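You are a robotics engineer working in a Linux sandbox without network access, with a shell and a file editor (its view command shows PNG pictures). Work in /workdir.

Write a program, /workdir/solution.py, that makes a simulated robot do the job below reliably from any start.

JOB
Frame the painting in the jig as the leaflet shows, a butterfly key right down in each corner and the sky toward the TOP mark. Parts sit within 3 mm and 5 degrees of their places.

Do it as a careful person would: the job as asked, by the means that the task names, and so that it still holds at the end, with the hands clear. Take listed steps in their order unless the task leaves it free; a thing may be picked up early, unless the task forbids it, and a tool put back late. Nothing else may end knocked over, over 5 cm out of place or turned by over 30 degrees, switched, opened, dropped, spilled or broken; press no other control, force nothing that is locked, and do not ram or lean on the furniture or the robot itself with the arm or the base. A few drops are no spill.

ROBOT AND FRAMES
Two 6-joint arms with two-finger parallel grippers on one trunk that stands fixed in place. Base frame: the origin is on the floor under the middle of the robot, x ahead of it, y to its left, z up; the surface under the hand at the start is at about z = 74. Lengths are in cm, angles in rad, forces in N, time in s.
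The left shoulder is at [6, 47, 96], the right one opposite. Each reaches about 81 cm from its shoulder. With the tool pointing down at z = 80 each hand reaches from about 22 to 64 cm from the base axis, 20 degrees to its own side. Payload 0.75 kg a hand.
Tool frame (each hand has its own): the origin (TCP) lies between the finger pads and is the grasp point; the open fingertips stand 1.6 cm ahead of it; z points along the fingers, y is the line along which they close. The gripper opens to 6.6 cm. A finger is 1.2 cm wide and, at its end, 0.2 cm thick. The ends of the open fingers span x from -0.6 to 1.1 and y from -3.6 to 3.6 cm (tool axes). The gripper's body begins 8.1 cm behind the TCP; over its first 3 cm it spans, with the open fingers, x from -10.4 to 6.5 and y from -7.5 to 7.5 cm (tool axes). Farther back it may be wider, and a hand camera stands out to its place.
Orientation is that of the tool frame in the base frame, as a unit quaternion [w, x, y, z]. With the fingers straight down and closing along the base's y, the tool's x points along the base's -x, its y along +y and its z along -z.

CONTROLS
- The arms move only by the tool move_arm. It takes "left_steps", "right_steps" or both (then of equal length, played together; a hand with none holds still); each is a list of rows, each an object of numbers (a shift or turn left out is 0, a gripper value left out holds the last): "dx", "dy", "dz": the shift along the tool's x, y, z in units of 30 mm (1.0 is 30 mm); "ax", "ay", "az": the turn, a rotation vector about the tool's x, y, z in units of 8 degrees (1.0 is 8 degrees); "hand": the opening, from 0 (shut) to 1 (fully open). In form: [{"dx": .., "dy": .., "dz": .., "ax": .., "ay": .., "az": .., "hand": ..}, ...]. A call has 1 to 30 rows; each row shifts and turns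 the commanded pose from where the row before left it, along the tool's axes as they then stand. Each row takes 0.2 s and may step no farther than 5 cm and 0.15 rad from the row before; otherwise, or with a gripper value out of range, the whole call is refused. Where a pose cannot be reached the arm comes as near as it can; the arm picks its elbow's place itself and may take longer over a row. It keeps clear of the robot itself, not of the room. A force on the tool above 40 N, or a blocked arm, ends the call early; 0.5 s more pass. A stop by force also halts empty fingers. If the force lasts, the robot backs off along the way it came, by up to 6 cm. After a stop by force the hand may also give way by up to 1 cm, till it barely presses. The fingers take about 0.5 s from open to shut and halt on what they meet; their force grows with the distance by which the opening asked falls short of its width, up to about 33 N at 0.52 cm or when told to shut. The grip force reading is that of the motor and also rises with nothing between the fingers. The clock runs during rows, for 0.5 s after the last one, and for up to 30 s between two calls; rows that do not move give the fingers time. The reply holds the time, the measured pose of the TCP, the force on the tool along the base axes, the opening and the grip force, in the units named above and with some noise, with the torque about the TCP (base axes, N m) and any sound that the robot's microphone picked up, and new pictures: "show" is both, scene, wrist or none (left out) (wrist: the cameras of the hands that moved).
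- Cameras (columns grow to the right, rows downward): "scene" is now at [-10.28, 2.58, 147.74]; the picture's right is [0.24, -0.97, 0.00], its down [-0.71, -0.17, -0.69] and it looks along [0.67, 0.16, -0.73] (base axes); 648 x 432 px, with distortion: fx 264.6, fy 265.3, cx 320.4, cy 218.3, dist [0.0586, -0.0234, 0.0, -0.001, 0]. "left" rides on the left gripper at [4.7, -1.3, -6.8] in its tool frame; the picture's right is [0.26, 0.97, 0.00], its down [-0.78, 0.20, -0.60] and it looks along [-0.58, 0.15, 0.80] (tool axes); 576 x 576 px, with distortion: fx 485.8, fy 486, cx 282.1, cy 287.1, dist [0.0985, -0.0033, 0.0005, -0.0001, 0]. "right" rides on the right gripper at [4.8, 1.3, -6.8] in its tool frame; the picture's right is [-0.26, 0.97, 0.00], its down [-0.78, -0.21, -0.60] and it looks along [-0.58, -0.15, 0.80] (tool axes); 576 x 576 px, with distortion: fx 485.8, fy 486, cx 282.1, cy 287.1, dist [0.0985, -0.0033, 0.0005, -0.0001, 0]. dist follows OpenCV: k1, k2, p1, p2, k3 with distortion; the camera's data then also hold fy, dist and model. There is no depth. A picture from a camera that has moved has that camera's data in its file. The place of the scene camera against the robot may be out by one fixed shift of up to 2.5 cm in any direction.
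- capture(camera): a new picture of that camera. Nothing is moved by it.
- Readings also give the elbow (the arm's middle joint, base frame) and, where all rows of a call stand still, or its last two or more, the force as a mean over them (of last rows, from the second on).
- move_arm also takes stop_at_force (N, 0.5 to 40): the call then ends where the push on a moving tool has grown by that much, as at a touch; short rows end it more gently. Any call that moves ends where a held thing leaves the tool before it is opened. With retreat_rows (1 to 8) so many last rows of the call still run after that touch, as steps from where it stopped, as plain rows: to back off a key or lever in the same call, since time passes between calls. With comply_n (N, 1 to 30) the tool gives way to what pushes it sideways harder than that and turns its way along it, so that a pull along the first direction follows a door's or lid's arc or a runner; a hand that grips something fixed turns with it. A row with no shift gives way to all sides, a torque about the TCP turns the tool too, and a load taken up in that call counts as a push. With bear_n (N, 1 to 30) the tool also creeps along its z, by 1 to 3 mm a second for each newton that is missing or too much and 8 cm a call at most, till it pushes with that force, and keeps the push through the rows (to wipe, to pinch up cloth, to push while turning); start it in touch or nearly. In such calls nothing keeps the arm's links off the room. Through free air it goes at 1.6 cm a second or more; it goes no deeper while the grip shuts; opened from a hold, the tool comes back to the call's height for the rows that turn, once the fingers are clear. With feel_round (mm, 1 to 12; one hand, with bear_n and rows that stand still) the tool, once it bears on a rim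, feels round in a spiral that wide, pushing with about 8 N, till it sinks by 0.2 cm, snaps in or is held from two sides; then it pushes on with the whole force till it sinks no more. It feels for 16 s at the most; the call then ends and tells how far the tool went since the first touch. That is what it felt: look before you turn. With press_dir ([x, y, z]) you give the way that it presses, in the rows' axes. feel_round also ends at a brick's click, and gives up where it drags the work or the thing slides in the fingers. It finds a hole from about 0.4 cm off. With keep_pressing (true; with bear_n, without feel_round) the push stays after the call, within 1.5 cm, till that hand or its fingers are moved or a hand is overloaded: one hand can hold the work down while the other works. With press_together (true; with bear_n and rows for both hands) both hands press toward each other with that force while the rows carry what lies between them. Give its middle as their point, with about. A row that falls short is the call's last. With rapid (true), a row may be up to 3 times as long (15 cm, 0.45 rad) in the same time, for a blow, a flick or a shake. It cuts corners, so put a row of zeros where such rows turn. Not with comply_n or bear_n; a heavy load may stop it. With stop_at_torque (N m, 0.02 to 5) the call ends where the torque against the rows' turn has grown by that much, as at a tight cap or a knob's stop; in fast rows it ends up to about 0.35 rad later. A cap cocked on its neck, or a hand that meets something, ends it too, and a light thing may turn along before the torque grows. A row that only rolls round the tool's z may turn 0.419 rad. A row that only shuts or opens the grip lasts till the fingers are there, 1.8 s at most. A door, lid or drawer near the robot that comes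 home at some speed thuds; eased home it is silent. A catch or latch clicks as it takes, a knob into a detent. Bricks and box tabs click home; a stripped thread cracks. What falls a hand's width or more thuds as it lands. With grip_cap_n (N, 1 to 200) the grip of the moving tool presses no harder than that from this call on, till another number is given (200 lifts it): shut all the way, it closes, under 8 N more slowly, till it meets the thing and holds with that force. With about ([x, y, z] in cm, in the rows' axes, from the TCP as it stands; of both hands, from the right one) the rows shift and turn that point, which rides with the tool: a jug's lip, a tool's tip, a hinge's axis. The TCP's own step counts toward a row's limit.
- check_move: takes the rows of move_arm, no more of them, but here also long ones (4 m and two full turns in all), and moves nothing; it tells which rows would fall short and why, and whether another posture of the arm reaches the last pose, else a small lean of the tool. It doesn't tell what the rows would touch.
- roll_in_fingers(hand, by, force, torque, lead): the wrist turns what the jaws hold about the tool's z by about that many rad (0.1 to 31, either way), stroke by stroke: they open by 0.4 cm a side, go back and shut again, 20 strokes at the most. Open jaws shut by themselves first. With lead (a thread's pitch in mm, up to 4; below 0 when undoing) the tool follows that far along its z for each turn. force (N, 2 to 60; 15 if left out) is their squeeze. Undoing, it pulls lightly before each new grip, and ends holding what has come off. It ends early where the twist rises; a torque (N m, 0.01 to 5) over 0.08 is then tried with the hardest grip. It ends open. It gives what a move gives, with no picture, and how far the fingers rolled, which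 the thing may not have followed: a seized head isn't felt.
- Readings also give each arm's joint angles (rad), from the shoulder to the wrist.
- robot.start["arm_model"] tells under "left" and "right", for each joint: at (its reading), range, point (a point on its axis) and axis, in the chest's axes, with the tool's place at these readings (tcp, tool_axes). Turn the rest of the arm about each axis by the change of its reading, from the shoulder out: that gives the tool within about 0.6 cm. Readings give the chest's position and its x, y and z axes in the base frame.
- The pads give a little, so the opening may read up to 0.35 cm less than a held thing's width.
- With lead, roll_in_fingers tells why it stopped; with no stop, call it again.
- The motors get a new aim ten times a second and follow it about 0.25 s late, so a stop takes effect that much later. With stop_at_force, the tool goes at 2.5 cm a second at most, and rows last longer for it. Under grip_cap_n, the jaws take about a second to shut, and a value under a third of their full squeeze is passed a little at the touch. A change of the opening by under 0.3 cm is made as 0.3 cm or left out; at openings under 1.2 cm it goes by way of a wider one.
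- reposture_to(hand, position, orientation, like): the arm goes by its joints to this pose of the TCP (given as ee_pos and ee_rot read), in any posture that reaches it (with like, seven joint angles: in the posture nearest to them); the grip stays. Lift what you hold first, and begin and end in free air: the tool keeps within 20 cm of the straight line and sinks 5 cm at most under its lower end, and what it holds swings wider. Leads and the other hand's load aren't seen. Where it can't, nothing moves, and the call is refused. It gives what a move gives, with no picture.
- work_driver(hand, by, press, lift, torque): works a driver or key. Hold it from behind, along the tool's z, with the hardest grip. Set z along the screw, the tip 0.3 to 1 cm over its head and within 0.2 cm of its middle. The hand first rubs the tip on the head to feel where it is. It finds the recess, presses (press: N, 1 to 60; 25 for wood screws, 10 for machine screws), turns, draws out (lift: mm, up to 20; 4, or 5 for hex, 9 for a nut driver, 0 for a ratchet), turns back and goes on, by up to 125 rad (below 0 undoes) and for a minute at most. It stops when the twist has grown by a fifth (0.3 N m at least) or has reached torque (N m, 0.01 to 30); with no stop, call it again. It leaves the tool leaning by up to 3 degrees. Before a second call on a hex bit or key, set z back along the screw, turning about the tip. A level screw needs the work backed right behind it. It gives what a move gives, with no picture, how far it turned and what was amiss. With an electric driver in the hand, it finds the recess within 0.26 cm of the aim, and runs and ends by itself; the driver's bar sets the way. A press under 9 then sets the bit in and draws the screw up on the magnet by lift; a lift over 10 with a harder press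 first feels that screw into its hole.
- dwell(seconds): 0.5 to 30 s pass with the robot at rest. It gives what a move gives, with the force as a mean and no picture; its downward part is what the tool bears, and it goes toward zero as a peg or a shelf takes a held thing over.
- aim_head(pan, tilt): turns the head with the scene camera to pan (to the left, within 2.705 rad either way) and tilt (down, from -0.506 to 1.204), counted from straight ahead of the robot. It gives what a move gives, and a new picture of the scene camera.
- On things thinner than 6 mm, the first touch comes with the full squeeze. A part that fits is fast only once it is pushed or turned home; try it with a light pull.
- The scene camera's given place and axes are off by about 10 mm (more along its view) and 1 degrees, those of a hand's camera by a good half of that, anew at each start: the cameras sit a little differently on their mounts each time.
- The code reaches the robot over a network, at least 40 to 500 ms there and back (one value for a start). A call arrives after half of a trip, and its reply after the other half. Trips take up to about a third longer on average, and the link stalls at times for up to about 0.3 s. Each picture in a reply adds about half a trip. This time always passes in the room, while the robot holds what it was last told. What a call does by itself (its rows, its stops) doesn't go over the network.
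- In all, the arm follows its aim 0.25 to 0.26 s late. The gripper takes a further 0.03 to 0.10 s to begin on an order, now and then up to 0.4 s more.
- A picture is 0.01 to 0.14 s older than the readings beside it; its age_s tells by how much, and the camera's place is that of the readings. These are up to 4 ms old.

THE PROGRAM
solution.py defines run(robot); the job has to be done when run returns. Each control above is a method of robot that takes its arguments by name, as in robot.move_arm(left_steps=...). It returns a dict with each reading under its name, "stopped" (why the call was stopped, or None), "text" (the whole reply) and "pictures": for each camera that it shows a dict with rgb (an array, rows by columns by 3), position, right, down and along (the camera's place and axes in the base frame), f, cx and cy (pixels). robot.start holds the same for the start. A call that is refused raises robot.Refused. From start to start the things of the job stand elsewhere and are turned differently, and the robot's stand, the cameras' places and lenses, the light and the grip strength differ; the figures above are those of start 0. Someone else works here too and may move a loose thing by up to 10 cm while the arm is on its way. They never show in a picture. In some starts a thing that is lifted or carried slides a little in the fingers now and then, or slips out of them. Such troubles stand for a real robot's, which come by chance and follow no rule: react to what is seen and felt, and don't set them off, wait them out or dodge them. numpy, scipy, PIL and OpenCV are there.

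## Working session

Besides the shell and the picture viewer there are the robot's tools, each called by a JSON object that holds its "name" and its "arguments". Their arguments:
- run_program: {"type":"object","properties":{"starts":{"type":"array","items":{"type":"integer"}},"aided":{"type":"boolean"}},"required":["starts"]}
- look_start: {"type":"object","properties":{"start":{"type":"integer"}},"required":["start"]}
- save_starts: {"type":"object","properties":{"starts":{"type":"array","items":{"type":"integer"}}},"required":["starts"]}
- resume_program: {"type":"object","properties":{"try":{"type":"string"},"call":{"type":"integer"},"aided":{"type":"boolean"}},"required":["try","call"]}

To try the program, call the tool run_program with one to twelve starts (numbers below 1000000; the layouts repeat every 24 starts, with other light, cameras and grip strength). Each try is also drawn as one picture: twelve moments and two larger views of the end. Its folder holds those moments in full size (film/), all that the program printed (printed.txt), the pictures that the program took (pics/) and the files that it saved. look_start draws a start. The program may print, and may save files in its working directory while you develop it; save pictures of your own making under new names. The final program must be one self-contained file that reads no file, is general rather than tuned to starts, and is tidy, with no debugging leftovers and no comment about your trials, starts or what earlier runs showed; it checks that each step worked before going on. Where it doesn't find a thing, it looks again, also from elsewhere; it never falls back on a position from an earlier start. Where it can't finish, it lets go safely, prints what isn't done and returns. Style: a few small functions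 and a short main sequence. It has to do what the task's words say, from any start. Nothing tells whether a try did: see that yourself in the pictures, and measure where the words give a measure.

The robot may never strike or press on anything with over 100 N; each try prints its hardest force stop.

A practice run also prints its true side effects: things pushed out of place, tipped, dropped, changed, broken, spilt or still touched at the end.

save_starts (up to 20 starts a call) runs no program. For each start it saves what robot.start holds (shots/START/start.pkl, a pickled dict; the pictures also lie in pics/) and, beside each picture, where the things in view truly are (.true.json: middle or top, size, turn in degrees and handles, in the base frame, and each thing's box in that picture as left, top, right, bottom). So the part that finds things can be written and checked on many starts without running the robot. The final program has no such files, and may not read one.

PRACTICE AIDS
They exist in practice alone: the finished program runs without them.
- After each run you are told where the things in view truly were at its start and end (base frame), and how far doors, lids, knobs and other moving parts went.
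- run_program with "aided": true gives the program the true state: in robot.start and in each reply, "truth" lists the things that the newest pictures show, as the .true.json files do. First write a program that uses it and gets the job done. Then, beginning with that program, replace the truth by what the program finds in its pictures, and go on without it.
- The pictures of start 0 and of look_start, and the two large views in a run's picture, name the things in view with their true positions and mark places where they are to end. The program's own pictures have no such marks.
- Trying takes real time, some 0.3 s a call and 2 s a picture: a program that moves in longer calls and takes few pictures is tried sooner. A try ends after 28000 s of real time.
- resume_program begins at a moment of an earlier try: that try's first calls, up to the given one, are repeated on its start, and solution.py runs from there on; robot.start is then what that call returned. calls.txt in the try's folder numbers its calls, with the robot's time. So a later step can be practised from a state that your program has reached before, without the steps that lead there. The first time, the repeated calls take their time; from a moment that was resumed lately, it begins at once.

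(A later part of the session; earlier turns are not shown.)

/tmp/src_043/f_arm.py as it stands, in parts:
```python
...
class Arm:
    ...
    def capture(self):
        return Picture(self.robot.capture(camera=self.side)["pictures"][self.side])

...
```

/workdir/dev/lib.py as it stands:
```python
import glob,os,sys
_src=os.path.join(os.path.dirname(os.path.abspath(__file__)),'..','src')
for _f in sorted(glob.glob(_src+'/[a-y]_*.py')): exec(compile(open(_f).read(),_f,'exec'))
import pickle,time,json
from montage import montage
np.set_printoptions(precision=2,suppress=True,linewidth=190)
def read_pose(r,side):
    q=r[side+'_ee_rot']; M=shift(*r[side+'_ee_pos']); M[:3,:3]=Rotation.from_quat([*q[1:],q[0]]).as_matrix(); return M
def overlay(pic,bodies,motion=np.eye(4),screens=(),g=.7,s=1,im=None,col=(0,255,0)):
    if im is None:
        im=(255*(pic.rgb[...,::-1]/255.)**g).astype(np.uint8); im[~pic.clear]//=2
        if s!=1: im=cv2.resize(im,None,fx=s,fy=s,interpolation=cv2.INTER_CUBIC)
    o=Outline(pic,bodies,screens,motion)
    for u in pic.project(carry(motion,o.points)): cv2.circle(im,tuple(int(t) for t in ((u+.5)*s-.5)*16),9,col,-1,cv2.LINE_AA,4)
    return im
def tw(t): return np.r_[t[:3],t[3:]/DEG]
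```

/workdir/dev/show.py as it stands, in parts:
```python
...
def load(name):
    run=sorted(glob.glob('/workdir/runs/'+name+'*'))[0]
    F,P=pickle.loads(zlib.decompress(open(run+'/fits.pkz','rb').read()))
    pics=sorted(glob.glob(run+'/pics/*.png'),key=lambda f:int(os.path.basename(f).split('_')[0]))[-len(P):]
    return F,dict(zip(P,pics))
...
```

```bash
cd /workdir && cat dev/x_drop.py dev/st.py dev/ed.py; python3 -c "
import json,glob
f=sorted(glob.glob('shots/*/pics/*scene*.true.json')+glob.glob('shots/*/*scene*.true.json'))[0]; d=json.load(open(f)); print([t for t in (d if isinstance(d,list) else d.get('things',d)) if 'panel' in str(t)][0])"; cat src/a_geometry.py | sed -n 1,80p
```

```text
# ---- practice only: let parts go on purpose, to try out the recovery
_DROP = dict(at=None, n=0, rng=None)
_put0, _send0 = put, Arm.send
def put(bench, arm, place):
    if _DROP['rng'] is None: _DROP['rng'] = np.random.default_rng(int(abs(sum(bench.robot.start['left_ee_pos']) + sum(bench.robot.start['right_ee_pos'])) * 100))
    rng = _DROP['rng']
    if place.name != 'table' and _DROP.get(place.name, 0) < 1 and rng.random() < (0.7 if place.kind is KEYS else 0.4):
        _DROP['at'] = int(rng.choice([1, 1, 1, 2, 2, 3])); _DROP[place.name] = 1
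    try: _put0(bench, arm, place)
    finally: _DROP['at'] = None
def _send(arm, aims, gap=None):
    if arm.held and _DROP['at'] is not None:
        _DROP['at'] -= 1
        if _DROP['at'] == 0:
            _DROP['at'] = None; k = max(1, int(len(aims) * _DROP['rng'].random() ** 0.5) - 2); held, arm.held = arm.held, None
            _send0(arm, aims[:k]); _send0(arm, (aims[k:k + 2] or aims[-1:]), min(arm.gap + 0.9, OPEN)); arm.held = held; arm.slipped = True
            dbg('INJECT', _pl(in_hand(arm)[0].pose)); raise Trouble('the %s was let slip' % held.kind.name)
    _send0(arm, aims, gap)
Arm.send = _send
import sys; sys.path.insert(0,'/workdir/dev')
from lib import *
import zlib
def restore(run,call):
    st=pickle.loads(zlib.decompress(open(glob.glob('/workdir/runs/%s/state_%d.pkz'%(run,call))[0],'rb').read()))
    b=Bench.__new__(Bench); b.arms=[]
    def part(name,d):
        p=Part({k.name:k for k in KINDS}[name],d['pose'],d['doubt']); vars(p).update(d); return p
    for d in st['arms']:
        a=Arm.__new__(Arm); vars(a).update(d); a.held=None; b.arms.append(a)
    b.jig=Body(JIG,st['jig']); b.extent=np.unpackbits(st['extent']).reshape(GRID.shape[:2])>0
    b.obstacles=(st['obstacles']/5+TABLE).astype(np.float32); b.head_fix=st['head_fix']; b.lost_at,f,b.key_fell=st.get('more',(np.zeros(3),None,False)); b.fallen=[part(*p) for p in ([f] if isinstance(f,tuple) else f or [])]; b.setbacks=Counter(); b.unfound=[]
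    b.loose=[part(*p) for p in st['loose']]; b.fitted={k:part(*p) for k,p in st['fitted'].items()}
    return b
def drawmap(b,without=None):
    h=b.room(without)[0]; im=cv2.applyColorMap(np.clip((h-TABLE)*12+40*(h>TABLE+.01),0,255).astype(np.uint8),cv2.COLORMAP_TURBO); im[~b.extent]//=2
    return cv2.resize(im[40:520,60:360].transpose(1,0,2)[::-1,::-1],None,fx=1.7,fy=1.7,interpolation=cv2.INTER_NEAREST)
import os; os.chdir('/workdir')
def sub(path, old, new, count=1):
    s=open(path).read(); assert old in s, (path, old[:70]); open(path,'w').write(s.replace(old,new,count))
def span(path, a, b, new):
    s=open(path).read(); i=s.index(a); j=s.index(b,i+1) if b else len(s); open(path,'w').write(s[:i]+new+s[j:])
A,B,C,D,E_,F,G,H,I,J,K,Z=['src/'+f for f in sorted(os.listdir('src')) if f.endswith('.py')][:12]
X='dev/x_debug.py'
{'name': 'barn panel', 'centre': [43.3, -30.9, 75.0], 'size': [5.8, 11.9, 2.0], 'yaw': -162.0, 'tilt': 0, 'foot_top_z': [74.0, 76.0], 'box': [446, 274, 495, 297]}
"""Frame a two-panel painting in a jig: four mitred rails, four butterfly keys, two panels.

Lengths are in cm and angles in rad. A pose is a 4 x 4 matrix in the base frame.
"""
import copy
import itertools
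from collections import Counter, namedtuple

import cv2
import numpy as np
from numpy.linalg import inv, norm
from scipy.spatial import ConvexHull
from scipy.spatial.transform import Rotation

DEG = np.pi / 180
TABLE = 74.0
RANDOM = np.random.default_rng(1)


# ---------------------------------------------------------------- poses

def shift(x=0.0, y=0.0, z=0.0):
    pose = np.eye(4)
    pose[:3, 3] = x, y, z
    return pose


def turn(axis, angle):
    """Pose (or stack of poses) turned about axis 0, 1 or 2."""
    angle = np.asarray(angle, float)
    pose = np.broadcast_to(np.eye(4), angle.shape + (4, 4)).copy()
    i, j = (axis + 1) % 3, (axis + 2) % 3
    pose[..., i, i] = pose[..., j, j] = np.cos(angle)
    pose[..., j, i], pose[..., i, j] = np.sin(angle), -np.sin(angle)
    return pose


def planar(x, y, z, yaw):
    return shift(x, y, z) @ turn(2, yaw)


def yaw_of(pose):
    return np.arctan2(pose[1, 0], pose[0, 0])


def wrap(angle, period=2 * np.pi):
    return (angle + period / 2) % period - period / 2


def carry(pose, points):
    """Points taken from a pose's frame into its parent's."""
    return np.asarray(points, float) @ pose[:3, :3].T + pose[:3, 3]


def screw(twist, centre=np.zeros(3)):
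    """The motion that shifts `centre` by twist[:3] and turns about it by twist[3:]."""
    pose = np.eye(4)
    pose[:3, :3] = Rotation.from_rotvec(twist[3:]).as_matrix()
    pose[:3, 3] = twist[:3] + centre - pose[:3, :3] @ centre
    return pose


def between(start, end):
    """Shift and rotation vector, in the base axes, from one pose to another."""
    rotation = Rotation.from_matrix(end[:3, :3] @ start[:3, :3].T)
    return np.r_[end[:3, 3] - start[:3, 3], rotation.as_rotvec()]


STILL = np.zeros((0, 6))


def wobble(pose, shifts, turns):
    """Twists about the base origin: typical shifts along, and turns about, a pose's axes."""
    axes = pose[:3, :3].T
    moves = np.c_[axes * np.reshape(shifts, (-1, 1)), np.zeros((3, 3))]
    spins = axes * np.reshape(turns, (-1, 1))
    modes = np.r_[moves, np.c_[np.cross(pose[:3, 3], spins), spins]]
    return modes[norm(modes, axis=1) > 0]
```

```bash
cd /workdir && cat > solution.py <<'E'
def run(robot):
    s = robot.start
    print({k: s[k] for k in ('right_ee_pos', 'right_finger_gap', 'right_finger_force', 'right_contact_force')})
    print(s['text'][:600])
    robot.capture(camera='right')
    r = robot.dwell(seconds=1.0)
    print({k: r[k] for k in ('right_ee_pos', 'right_finger_gap', 'right_finger_force', 'right_contact_force')})
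    robot.capture(camera='right')
E
```

```text
(no output)
```

{"name": "resume_program", "arguments": {"try": "043_start178", "call": 429}}

```text
start 178: the program ran to its end; ended at 883 s after 3 calls; force stops 0; side effects: none; picture: runs/044_start178/film.png
truly, at the start (base frame, cm): walnut rail middle [35.3, 3.6, 74.9], turned -3.0 degrees; butterfly key middle [63.1, -24.1, 74.8], turned -150.0 degrees; walnut rail middle [37.3, 14.1, 74.9], turned 0.0 degrees; butterfly key middle [45.0, -31.9, 74.8], turned 163.0 degrees; walnut rail middle [35.3, 24.6, 74.9], turned -18.0 degrees; butterfly key middle [51.8, -44.0, 74.8], turned -112.0 degrees; walnut rail middle [55.3, 20.0, 74.9], turned -80.0 degrees; butterfly key middle [59.5, -45.7, 74.8], turned -119.0 degrees; barn panel middle [36.8, -43.6, 75.0], turned -173.0 degrees; spruce panel middle [32.9, -30.4, 75.0], turned -115.0 degrees; floor slat middle [35.7, 34.3, 74.7], turned -1.0 degrees; floor slat middle [35.7, 40.9, 74.7], turned 1.0 degrees; carrier end middle [51.0, 40.5, 81.5], turned -180.0 degrees; floor slat middle [35.7, 47.5, 74.7], turned 0.0 degrees; soccer ball middle [71.2, 29.5, 84.2], turned -106.0 degrees
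truly, at the end (base frame, cm): walnut rail middle [52.2, -12.0, 76.1], turned 90.0 degrees; butterfly key middle [37.6, -4.7, 79.1], turned 46.0 degrees; walnut rail middle [38.3, -12.1, 76.1], turned -90.0 degrees; walnut rail middle [45.2, -5.1, 77.2], turned -179.0 degrees; butterfly key middle [52.8, -19.6, 76.6], turned -135.0 degrees; walnut rail middle [45.2, -19.0, 76.1], turned 0.0 degrees; butterfly key middle [37.6, -19.6, 76.6], turned 136.0 degrees; barn panel middle [36.8, -43.6, 75.0], turned -173.0 degrees; spruce panel middle [32.9, -30.4, 75.0], turned -115.0 degrees; bit holder middle [31.7, 55.5, 74.8], turned 0.0 degrees; handle key middle [33.1, 64.2, 77.3], turned 0.0 degrees; floor slat middle [35.7, 47.5, 74.7], turned 0.0 degrees; floor slat middle [35.7, 40.9, 74.7], turned 1.0 degrees; floor slat middle [35.7, 34.3, 74.7], turned -1.0 degrees; slotted stand middle [30.7, 70.6, 74.9], turned -90.0 degrees; carrier divider middle [28.3, 73.0, 76.4], turned 0.0 degrees
{'right_ee_pos': [37.97, -5.57, 81.09], 'right_finger_gap': 3.18, 'right_finger_force': 0.0, 'right_contact_force': [-0.7, -0.8, -2.0]}
clock: 880.6
left_ee_pos: [25.93, 50.03, 101.51]
left_ee_rot: [-0.008, -0.004, 1.0, -0.002]
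left_contact_force: [-0.5, -1.1, 0.5]
left_ft_torque: [0.0, -0.02, 0.01]
left_finger_gap: 4.02
left_finger_force: 0.1
left_joint angles: [-0.152, -0.504, 0.0, 2.197, 0.0, 1.466, -0.145]
left_elbow: [-3.22, 45.61, 125.09]
right_ee_pos: [37.97, -5.57, 81.09]
right_ee_rot: [-0.07, 0.398, 0.915, 0.001]
right_contact_force: [-0.7, -0.8, -2.0]
right_ft_torque: [0.06, -0.02, 0.01]
right_finger_gap: 3.18
right_finger_force: 0.0
right_joint angles: [0.862, 0.792, 0.0, 1.19, 0.145, 1.203, 1.627]
right_elbow: [22.
{'right_ee_pos': [38.0, -5.54, 81.17], 'right_finger_gap': 3.18, 'right_finger_force': 0.1, 'right_contact_force': [-1.0, -0.2, -1.9]}
```

```bash
cd /workdir && ls runs/044_start178/pics | tail -5
```

```text
482_right.json
482_right.png
485_right.json
485_right.png
```

```bash
cd /workdir && ls runs/044_start178/pics | tr '\n' ' ' | cut -c1-300; python3 -c "
import cv2,numpy as np
a=cv2.imread('runs/044_start178/pics/485_right.png'); cv2.imwrite('dev/m.png',(255*(a/255.)**.7).astype(np.uint8))"
```

```text
482_right.json 482_right.png 485_right.json 485_right.png 
```

View /workdir/dev/m.png

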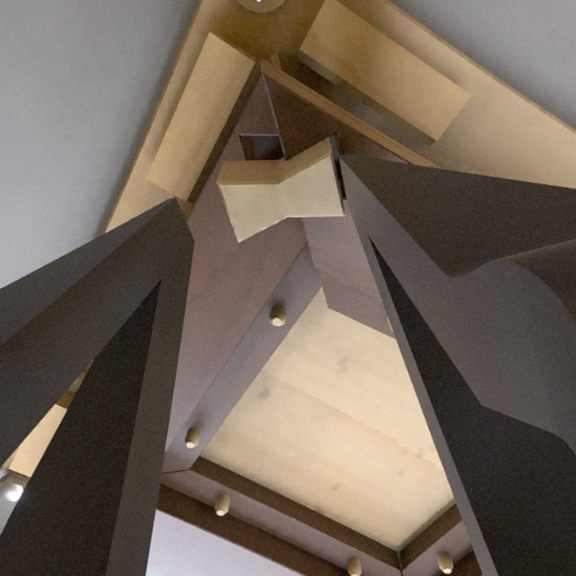

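```bash
cd /workdir && grep "capture" runs/035_start134/calls.txt | awk '$1>=196 && $1<=245 {printf "%s ", $1}'; echo; grep "capture" runs/043_start178/calls.txt | awk '$1>=1473 {printf "%s ", $1}'; python3 dev/show.py 035_start134 $(grep "capture" runs/035_start134/calls.txt | awk '$1>=196 && $1<=245 {print $1}' | sed -n '1p;4p') o=0 s=0.7; cp dev/m.png dev/m1.png; python3 dev/show.py 043_start178 1477 1479 o=P s=0.7; python3 -c "
import cv2,numpy as np
cv2.imwrite('dev/m.png',np.hstack([cv2.imread('dev/m1.png'),cv2.imread('dev/m.png')]))"
```

```text
202 204 206 208 211 220 222 224 227 236 238 241 
1477 1479 1481 1483 
```

View /workdir/dev/m.png

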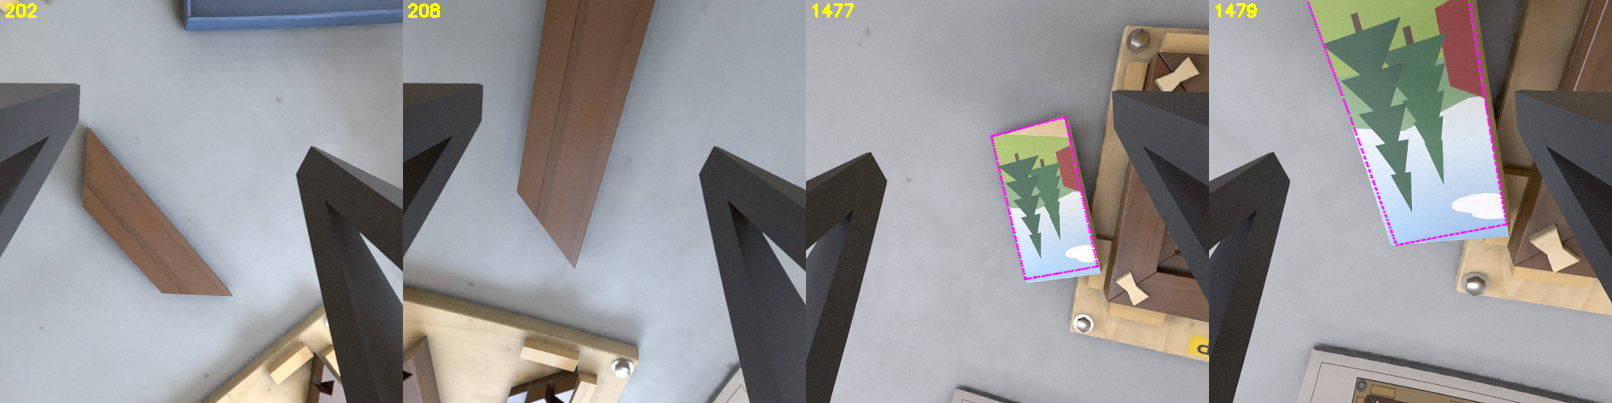

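```bash
cd /workdir && wc -l src/*.py && cat dev/ed.py && cat src/h_bench.py
```

```text
    80 src/a_geometry.py
   169 src/b_shapes.py
   221 src/c_vision.py
    66 src/d_kinematics.py
    90 src/e_finding.py
   302 src/f_arm.py
    70 src/g_maps.py
   349 src/h_bench.py
   320 src/i_plan.py
   272 src/j_search.py
   327 src/k_skills.py
   106 src/z_main.py
  2372 total
import os; os.chdir('/workdir')
def sub(path, old, new, count=1):
    s=open(path).read(); assert old in s, (path, old[:70]); open(path,'w').write(s.replace(old,new,count))
def span(path, a, b, new):
    s=open(path).read(); i=s.index(a); j=s.index(b,i+1) if b else len(s); open(path,'w').write(s[:i]+new+s[j:])
A,B,C,D,E_,F,G,H,I,J,K,Z=['src/'+f for f in sorted(os.listdir('src')) if f.endswith('.py')][:12]
X='dev/x_debug.py'
# ---------------------------------------------------------------- the job and what is known of it

SEEN, GLIMPSED = 0.35, 1.5  # how far off a loose part may be when a hand camera, or only the head, has seen it

# Where a part goes, in the jig's frame; its offsets from there at the last look and when it is let go;
# how far beside that way it may be; the rails that it rests on.
Place = namedtuple("Place", "name kind pose way slack rails")


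def rail_place(name, quarter):
    along_blocks, between_mitres = [(0, -0.02, 1.05), (0, -0.07, 0)], [(0, -0.36, 2.0), (0, 0.03, 0)]
    return Place(name, RAILS, turn(2, quarter * np.pi / 2) @ shift(y=-HALF),
                 along_blocks if quarter % 2 else between_mitres, 0.13, ())


def key_place(name, angle, *rails):
    pose = turn(2, angle * DEG) @ planar(HALF * np.sqrt(2) - SOCKET_FROM_TIP, 0, SOCKET_FLOOR, np.pi / 2)
    return Place(name, KEYS, pose, [(0, 0, 1.37), (0, 0, 0.55)], 0.08, rails)


def straight_down(place):
    """The same place, reached without any care for what is next to it."""
    return place._replace(way=np.outer((1, 0), place.pose[2, :3]), slack=0.5)


TOP, BOTTOM, LEFT, RIGHT = FRAME = (rail_place("top rail", 1), rail_place("bottom rail", 3),
                                    rail_place("left rail", 2), rail_place("right rail", 0))
SOCKETS = (key_place("top right key", -45, TOP, RIGHT), key_place("top left key", 45, TOP, LEFT),
           key_place("bottom right key", -135, BOTTOM, RIGHT), key_place("bottom left key", 135, BOTTOM, LEFT))
PICTURE = (Place("barn panel", BARNS, shift(0, 3, LEDGE_TOP), [(0, 0, 1.2), (0, 0, 0.1)], 0.13, FRAME),
           Place("spruce panel", SPRUCES, shift(0, -3, LEDGE_TOP), [(-0.07, -0.04, 1.2), (-0.08, -0.01, 0.65)],
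                 0.13, FRAME))
PLACES = (*FRAME, *SOCKETS, *PICTURE)


class Part:
    """A rail, key or panel. `doubt` is how far off its pose may be."""

    def __init__(self, kind, pose, doubt):
        self.kind, self.shape, self.pose, self.doubt = kind, kind.shape, pose, doubt
        self.misfits = 0  # how often it has been found not to sit right

    def middle(self):
        return carry(self.pose, self.shape.middle)

    def spun(self, spin):
        """Its pose after a turn about its middle by a rotation vector."""
        return screw(np.r_[0, 0, 0, spin], self.middle()) @ self.pose

    def on_table(self):
        return np.allclose(self.pose, self.shape.resting(self.pose, TABLE), atol=1e-3)

    def play(self, doubt, rise=0.0):
        """Twists by which it may lie elsewhere on its floor, or be lifted off it."""
        half = self.shape.size / 2
        turns = 0.6 * np.array([rise, rise, doubt]) / np.maximum(half[[1, 0, 0]], (1.1, 1.1, 2.5))
        return wobble(planar(*self.middle(), yaw_of(self.pose)), [doubt, doubt, rise], turns)


class Bench:
    """The arms, the jig, the parts and what else stands about."""

    def __init__(self, robot):
        self.robot = robot
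        self.arms = [Arm(robot, "left"), Arm(robot, "right")]
        self.jig, self.extent, self.head_fix = None, np.zeros(GRID.shape[:2], bool), np.eye(4)
        self.obstacles = np.full(GRID.shape[:2], TABLE + 16, np.float32)
        self.loose, self.fitted = [], {}
        self.fallen, self.unfound = [], []
        self.lost_at, self.key_fell, self.setbacks = np.zeros(3), False, Counter()

    def fixed(self):
        return [self.jig, *self.fitted.values()] if self.jig else []

    def bodies(self, without=None):
        return [body for body in self.fixed() + self.loose if body is not without]

    def unfilled(self):
        return [place for place in PLACES if place.name not in self.fitted]

    def unkeyed(self):
        """The places of the fitted rails that no key holds yet."""
        keyed = {rail.name for place in SOCKETS if place.name in self.fitted for rail in place.rails}
        return [place for place in FRAME if place.name in self.fitted and place.name not in keyed]

    def missing(self, kind):
        """How many parts of a kind are not accounted for."""
        known = [*self.fitted.values(), *(part for part in self.loose if part.doubt <= SEEN)]
        return sum(place.kind is kind for place in PLACES) - sum(part.kind is kind for part in known)

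    def known(self, without=None):
        return [body for body in self.bodies(without) if getattr(body, "doubt", 0) <= SEEN]

    def lose(self, part):
        """Keep of a part only where it last was. If that was not on the table, it may have fallen anyhow."""
        self.lost_at = part.middle()
        self.loose = [other for other in self.loose if other is not part]
        self.fitted = {name: other for name, other in self.fitted.items() if other is not part}
        if part.on_table():
            self.loose.append(Part(part.kind, part.pose, GLIMPSED))
        else:
            self.fallen.append(part)
            self.key_fell |= part.kind is KEYS

    def goal(self, place):
        """Where a part belongs, given how the jig and the rails under it lie."""
        frames = [self.fitted[rail.name].pose @ inv(rail.pose) for rail in place.rails] or [self.jig.pose]
        return flattened(np.mean(frames, axis=0), self.jig.pose[2, 3]) @ place.pose

    def room(self, without=None):
        """Height maps with a tight, an easy and a wide margin round everything.

        The head overrates low things, so the tight map takes them to be no higher than the parts.
        """
        low = cv2.erode(np.minimum(self.obstacles, TABLE + 2), disc(0.5 / CELL))
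        least = np.where(self.extent & (self.obstacles < TABLE + 8), low, self.obstacles)
        return [cv2.dilate(raised(floor, self.bodies(without)), disc(margin / CELL))
                for floor, margin in ((least, 0.25), (self.obstacles, 0.75), (self.obstacles, 2))]


def overlaps(part, bodies, share=0.1):
    """Whether more than a share of a part, seen from above, lies over one of some bodies."""
    middle = part.shape.middle
    inside = np.concatenate([middle + size * (part.shape.points[::3] - middle) for size in (0.3, 0.6, 0.8)])
    inside = carry(part.pose, inside)
    for body in bodies:
        inside[:, 2] = carry(body.pose, body.shape.solids[0].mean(0))[2]
        if (body.shape.gap(carry(inv(body.pose), inside)) < 0).mean() > share:
            return True
    return False


def clearance(part, bodies):
    """How far a part is from the nearest of some bodies or the table; below zero where it reaches into one."""
    points = carry(part.pose, np.r_[part.shape.points, [solid.mean(0) for solid in part.shape.solids]])
    return min(points[:, 2].min() - TABLE, *(b.shape.gap(carry(inv(b.pose), points)).min() for b in bodies))


def flattened(pose, z):
    return planar(pose[0, 3], pose[1, 3], z, yaw_of(pose))


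def apart(a, b):
    return norm(a[:2, 3] - b[:2, 3])


# ---------------------------------------------------------------- looking with a hand

MATCH = 0.42  # least score of a true match


def matches(fit, least=MATCH):
    return fit.score > least and fit.count >= 20


def in_sight(picture, body, border=4):
    """The share of a body that lies within a picture."""
    return picture.shows(picture.project(carry(body.pose, body.shape.points)), border).mean()


def in_hand(arm):
    if arm.held:
        arm.held.pose = arm.tool() @ arm.grip
    return [arm.held] if arm.held else []


def check_grip(bench, arm, picture):
    """Measure how the held part sits in the fingers: about as it was taken, unless it has slid."""
    tool, best = arm.tool(), None
    job = picture, [Body(arm.held.shape, tool @ arm.taken)], [*fingers(tool, arm.gap), *bench.fitted.values()]
    for play, rock in ((1, 2.5 if arm.held.kind is KEYS else 1), (4, 4), (10, 7)):
        modes = wobble(tool @ shift(TIP[0], 0, 1.2), [0.1 * play, 0.06, 0.08 * play],
                       np.array([rock, 1.5 * play, rock]) * DEG)
        fit = align([job], modes)
        if matches(fit, best.score + 0.05 if best else MATCH):
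            best, arm.grip = fit, inv(tool) @ fit.motion @ job[1][0].pose
            arm.taken = arm.grip if play > 1 else arm.taken
        if fit.score > 0.65:
            break


def expect(bench, arm, picture, part):
    """Match a rail that should lie in the jig. Give up a free one if a good view shows nothing like it there."""
    fit = align([(picture, [part], bench.bodies(part) + in_hand(arm))], part.play(0.12))
    free = part in bench.loose + [bench.fitted[place.name] for place in bench.unkeyed()]
    if free and picture.anchored and fit.count > 120 and fit.score < 0.31:
        bench.lose(part)
        raise Trouble(f"a {part.kind.name} in the jig has been shifted")
    return fit


def check_hand(bench, arm, picture):
    """Measure where the hand is from the jig and what is in it, and then how the rails have shifted."""
    fit = align([(picture, bench.fixed(), bench.loose + in_hand(arm))], arm.modes())
    picture.anchored = matches(fit, 0.36) and fit.count >= 40
    if not picture.anchored:
        return
    rails = [part for part in bench.fitted.values() if part.kind is RAILS and in_sight(picture, part) > 0.08]
    arm.learn(picture, fit, wobble(arm.tool(), 0.15, 0.5 * DEG) if rails else STILL)
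    for body, play in [(bench.jig, STILL)] * bool(rails) + [(rail, rail.play(0.12)) for rail in rails]:
        fit = align([(picture, [body], bench.bodies(body) + in_hand(arm))], np.r_[arm.modes(), play])
        if matches(fit) and fit.count > 60:
            arm.learn(picture, fit, play)
    for rail in rails:
        fit = expect(bench, arm, picture, rail)
        if matches(fit) and fit.count > 60:
            rail.pose = fit.motion @ rail.pose


def stands_out(picture, body, others):
    """Whether a picture shows a body in a warmer colour than the table, and no timber round about it."""
    colours = against_table(picture)
    warmth, free = colours[..., 0] - colours[..., 2], picture.clear & ~picture.silhouette(others, 3)
    around = picture.silhouette([body], 12) & ~picture.silhouette([body], 5) & free
    return (np.median(warmth[picture.silhouette([body]) & picture.clear]) > 0.03
            and (warmth[around] > 0.14).sum() <= 0.25 * around.sum())


def pale_on_rails(bench, picture, least=1.6):
    """Mask of the pixels that should show a fitted rail, but are much paler than most of those."""
    rails = picture.silhouette([part for part in bench.fitted.values() if part.kind is RAILS]) & picture.clear
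    light = picture.smooth.mean(-1)
    return rails & (light > least * np.median(light[rails])) if rails.any() else rails


def is_socket(bench, picture, key):
    """Whether what looks like a key is only the dark socket of its shape."""
    rails = [part for part in bench.fitted.values() if part.kind is RAILS]
    both = picture.silhouette([key]) & picture.silhouette(rails) & picture.clear
    return both.sum() > 200 and pale_on_rails(bench, picture, 1.3)[both].mean() < 0.25


def check_in_jig(bench, picture, part, floor, doubt):
    """Measure how a part lies in the jig: flat on its floor, unless the picture clearly tells otherwise."""
    def attempt(guess, rise):
        fit = align([(picture, [guess], bench.bodies(part))], guess.play(doubt, rise))
        return fit, Body(part.shape, fit.motion @ guess.pose)

    fit, found = attempt(Part(part.kind, flattened(part.pose, floor), SEEN), 0)
    other, askew = attempt(part, 0.08 if part.kind is KEYS else 0.3)
    lift = (carry(askew.pose, part.shape.corners) - part.shape.corners)[:, 2].max() - floor
    if other.score > fit.score + 0.05 and (lift > 0.17 or not matches(fit, 0.5)):
        fit, found = other, askew
    if not (picture.anchored and matches(fit)):
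        return False
    if part.kind is KEYS and (fit.score < 0.5 or is_socket(bench, picture, found)):
        return False
    part.pose = found.pose
    return True


def name_panel(picture, part):
    """Give a panel the motif and the way up that its colours show."""
    colours, mixes = against_table(picture), RANDOM.dirichlet(np.full(4, 0.5), 300)

    def agreement(kind, pose):
        total = 0
        for colour, weight, outline in kind.patches:
            pixels = picture.project(carry(pose, mixes @ level(outline, PANEL_HEIGHT)))
            u, v = pixels[picture.shows(pixels)].round().astype(int).T
            total += weight * likeness(colours[v, u], colour).sum()
        return total

    ways = itertools.product((BARNS, SPRUCES), (part.pose, part.pose @ turn(2, np.pi)))
    part.kind, part.pose = max(ways, key=lambda way: agreement(*way))


def unexplained(bench, picture):
    """Mask of the pixels that show neither edges of known things, nor known keys, nor the jig's bolts and label."""
    known, drawn = bench.known(), np.zeros(picture.rgb.shape[:2], np.uint8)
    u, v = picture.project(Outline(picture, known, [], np.eye(4)).points).round().astype(int).T
    drawn[v, u] = 1
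    covered = picture.silhouette([Body(TRIMMINGS, bench.jig.pose), *(b for b in known if b.shape is KEY)], 3)
    return ~covered & (cv2.dilate(drawn, disc(3)) == 0)


def own_edges(bench, picture, body):
    """The share of a body's outline that lies on edges which nothing known accounts for."""
    outline = Outline(picture, [body], bench.known(), np.eye(4))
    pixels = picture.project(outline.points)
    offsets, strengths = outline.edges(pixels, 1.5)
    return np.mean(strengths * np.exp(-offsets ** 2) * picture.shows(pixels, mask=unexplained(bench, picture)))


def is_fallen_key(bench, picture, key):
    """Whether a key that is matched at a socket is pale, and one elsewhere has edges of its own."""
    if any(norm((carry(bench.jig.pose, place.pose[:3, 3]) - key.middle())[:2]) < 1 for place in SOCKETS):
        return not is_socket(bench, picture, key)
    return own_edges(bench, picture, key) > 0.35


def is_new_part(bench, picture, part, found, fit, flat):
    """Whether a first match is beyond doubt: it rests on enough edges, takes up free room, and has its colour."""
    behind_something = lookup(cv2.erode(bench.obstacles, disc(3.5 / CELL)), found.middle()) > TABLE + 9
    if (fit.score - 0.3) * np.sqrt(fit.count) < 2.3 or behind_something:
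        return False
    if flat:
        return (not overlaps(found, bench.known(part))
                and (part.kind is not KEYS or fit.score > 0.6 or stands_out(picture, found, bench.bodies(part))))
    return (-0.4 < clearance(found, bench.known(part)) < 0.6
            and (part.kind is not KEYS or is_fallen_key(bench, picture, found))
            and (part.kind is not RAILS or own_edges(bench, picture, found) > 0.2))


OVERTURNED = shift(z=KEY_HEIGHT) @ turn(0, np.pi)


def check_part(bench, arm, picture, part, guesses=None, flat=True):
    """Measure where a loose part lies, starting from some guesses. The table tells the hand's height too."""
    flat, new = flat and part.on_table(), part.doubt > SEEN
    rise = 0 if flat else 0.25 * part.doubt * np.sqrt(part.shape.size[0])

    def attempt(pose):
        guess = Part(part.kind, pose, part.doubt)
        fit = align([(picture, [guess], bench.bodies(part))], np.r_[arm.modes(), guess.play(part.doubt, rise)])
        return fit, Part(part.kind, fit.motion @ pose, part.doubt)

    fit, found = max(map(attempt, guesses or [part.pose]), key=lambda pair: pair[0].score * (pair[0].count >= 45))
    if part.kind is KEYS and (bench.key_fell or found.pose[2, 2] < 0.9):
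        other = attempt(inv(fit.motion) @ found.pose @ OVERTURNED)
        if other[0].score > fit.score + 0.02:
            fit, found = other
    if fit.score < (0.52 if new else 0.47) or fit.count < 45:
        return False
    if new and not is_new_part(bench, picture, part, found, fit, flat):
        return False
    if flat:
        seen, guess = inv(picture.pose) @ found.pose, Part(part.kind, inv(fit.motion) @ found.pose, SEEN)
        arm.learn(picture, fit, guess.play(2 * part.doubt, 0.02))
        found.pose = picture.pose @ seen
    resting = part.shape.resting(found.pose, TABLE)
    lift = np.abs(carry(found.pose - resting, part.shape.corners)[:, 2]).max()
    part.pose, part.doubt = resting if flat or lift < 0.5 else found.pose, SEEN
    if new and part.shape is PANEL:
        name_panel(picture, part)
    return True


def observe(bench, arm):
    """Take a picture with a hand and learn from it how that hand and its load stand."""
    picture = arm.look()
    if arm.held:
        check_grip(bench, arm, picture)
    picture.blank(fingers(arm.tool(), arm.gap) + in_hand(arm))
    check_hand(bench, arm, picture)
    in_hand(arm)
    return picture
```

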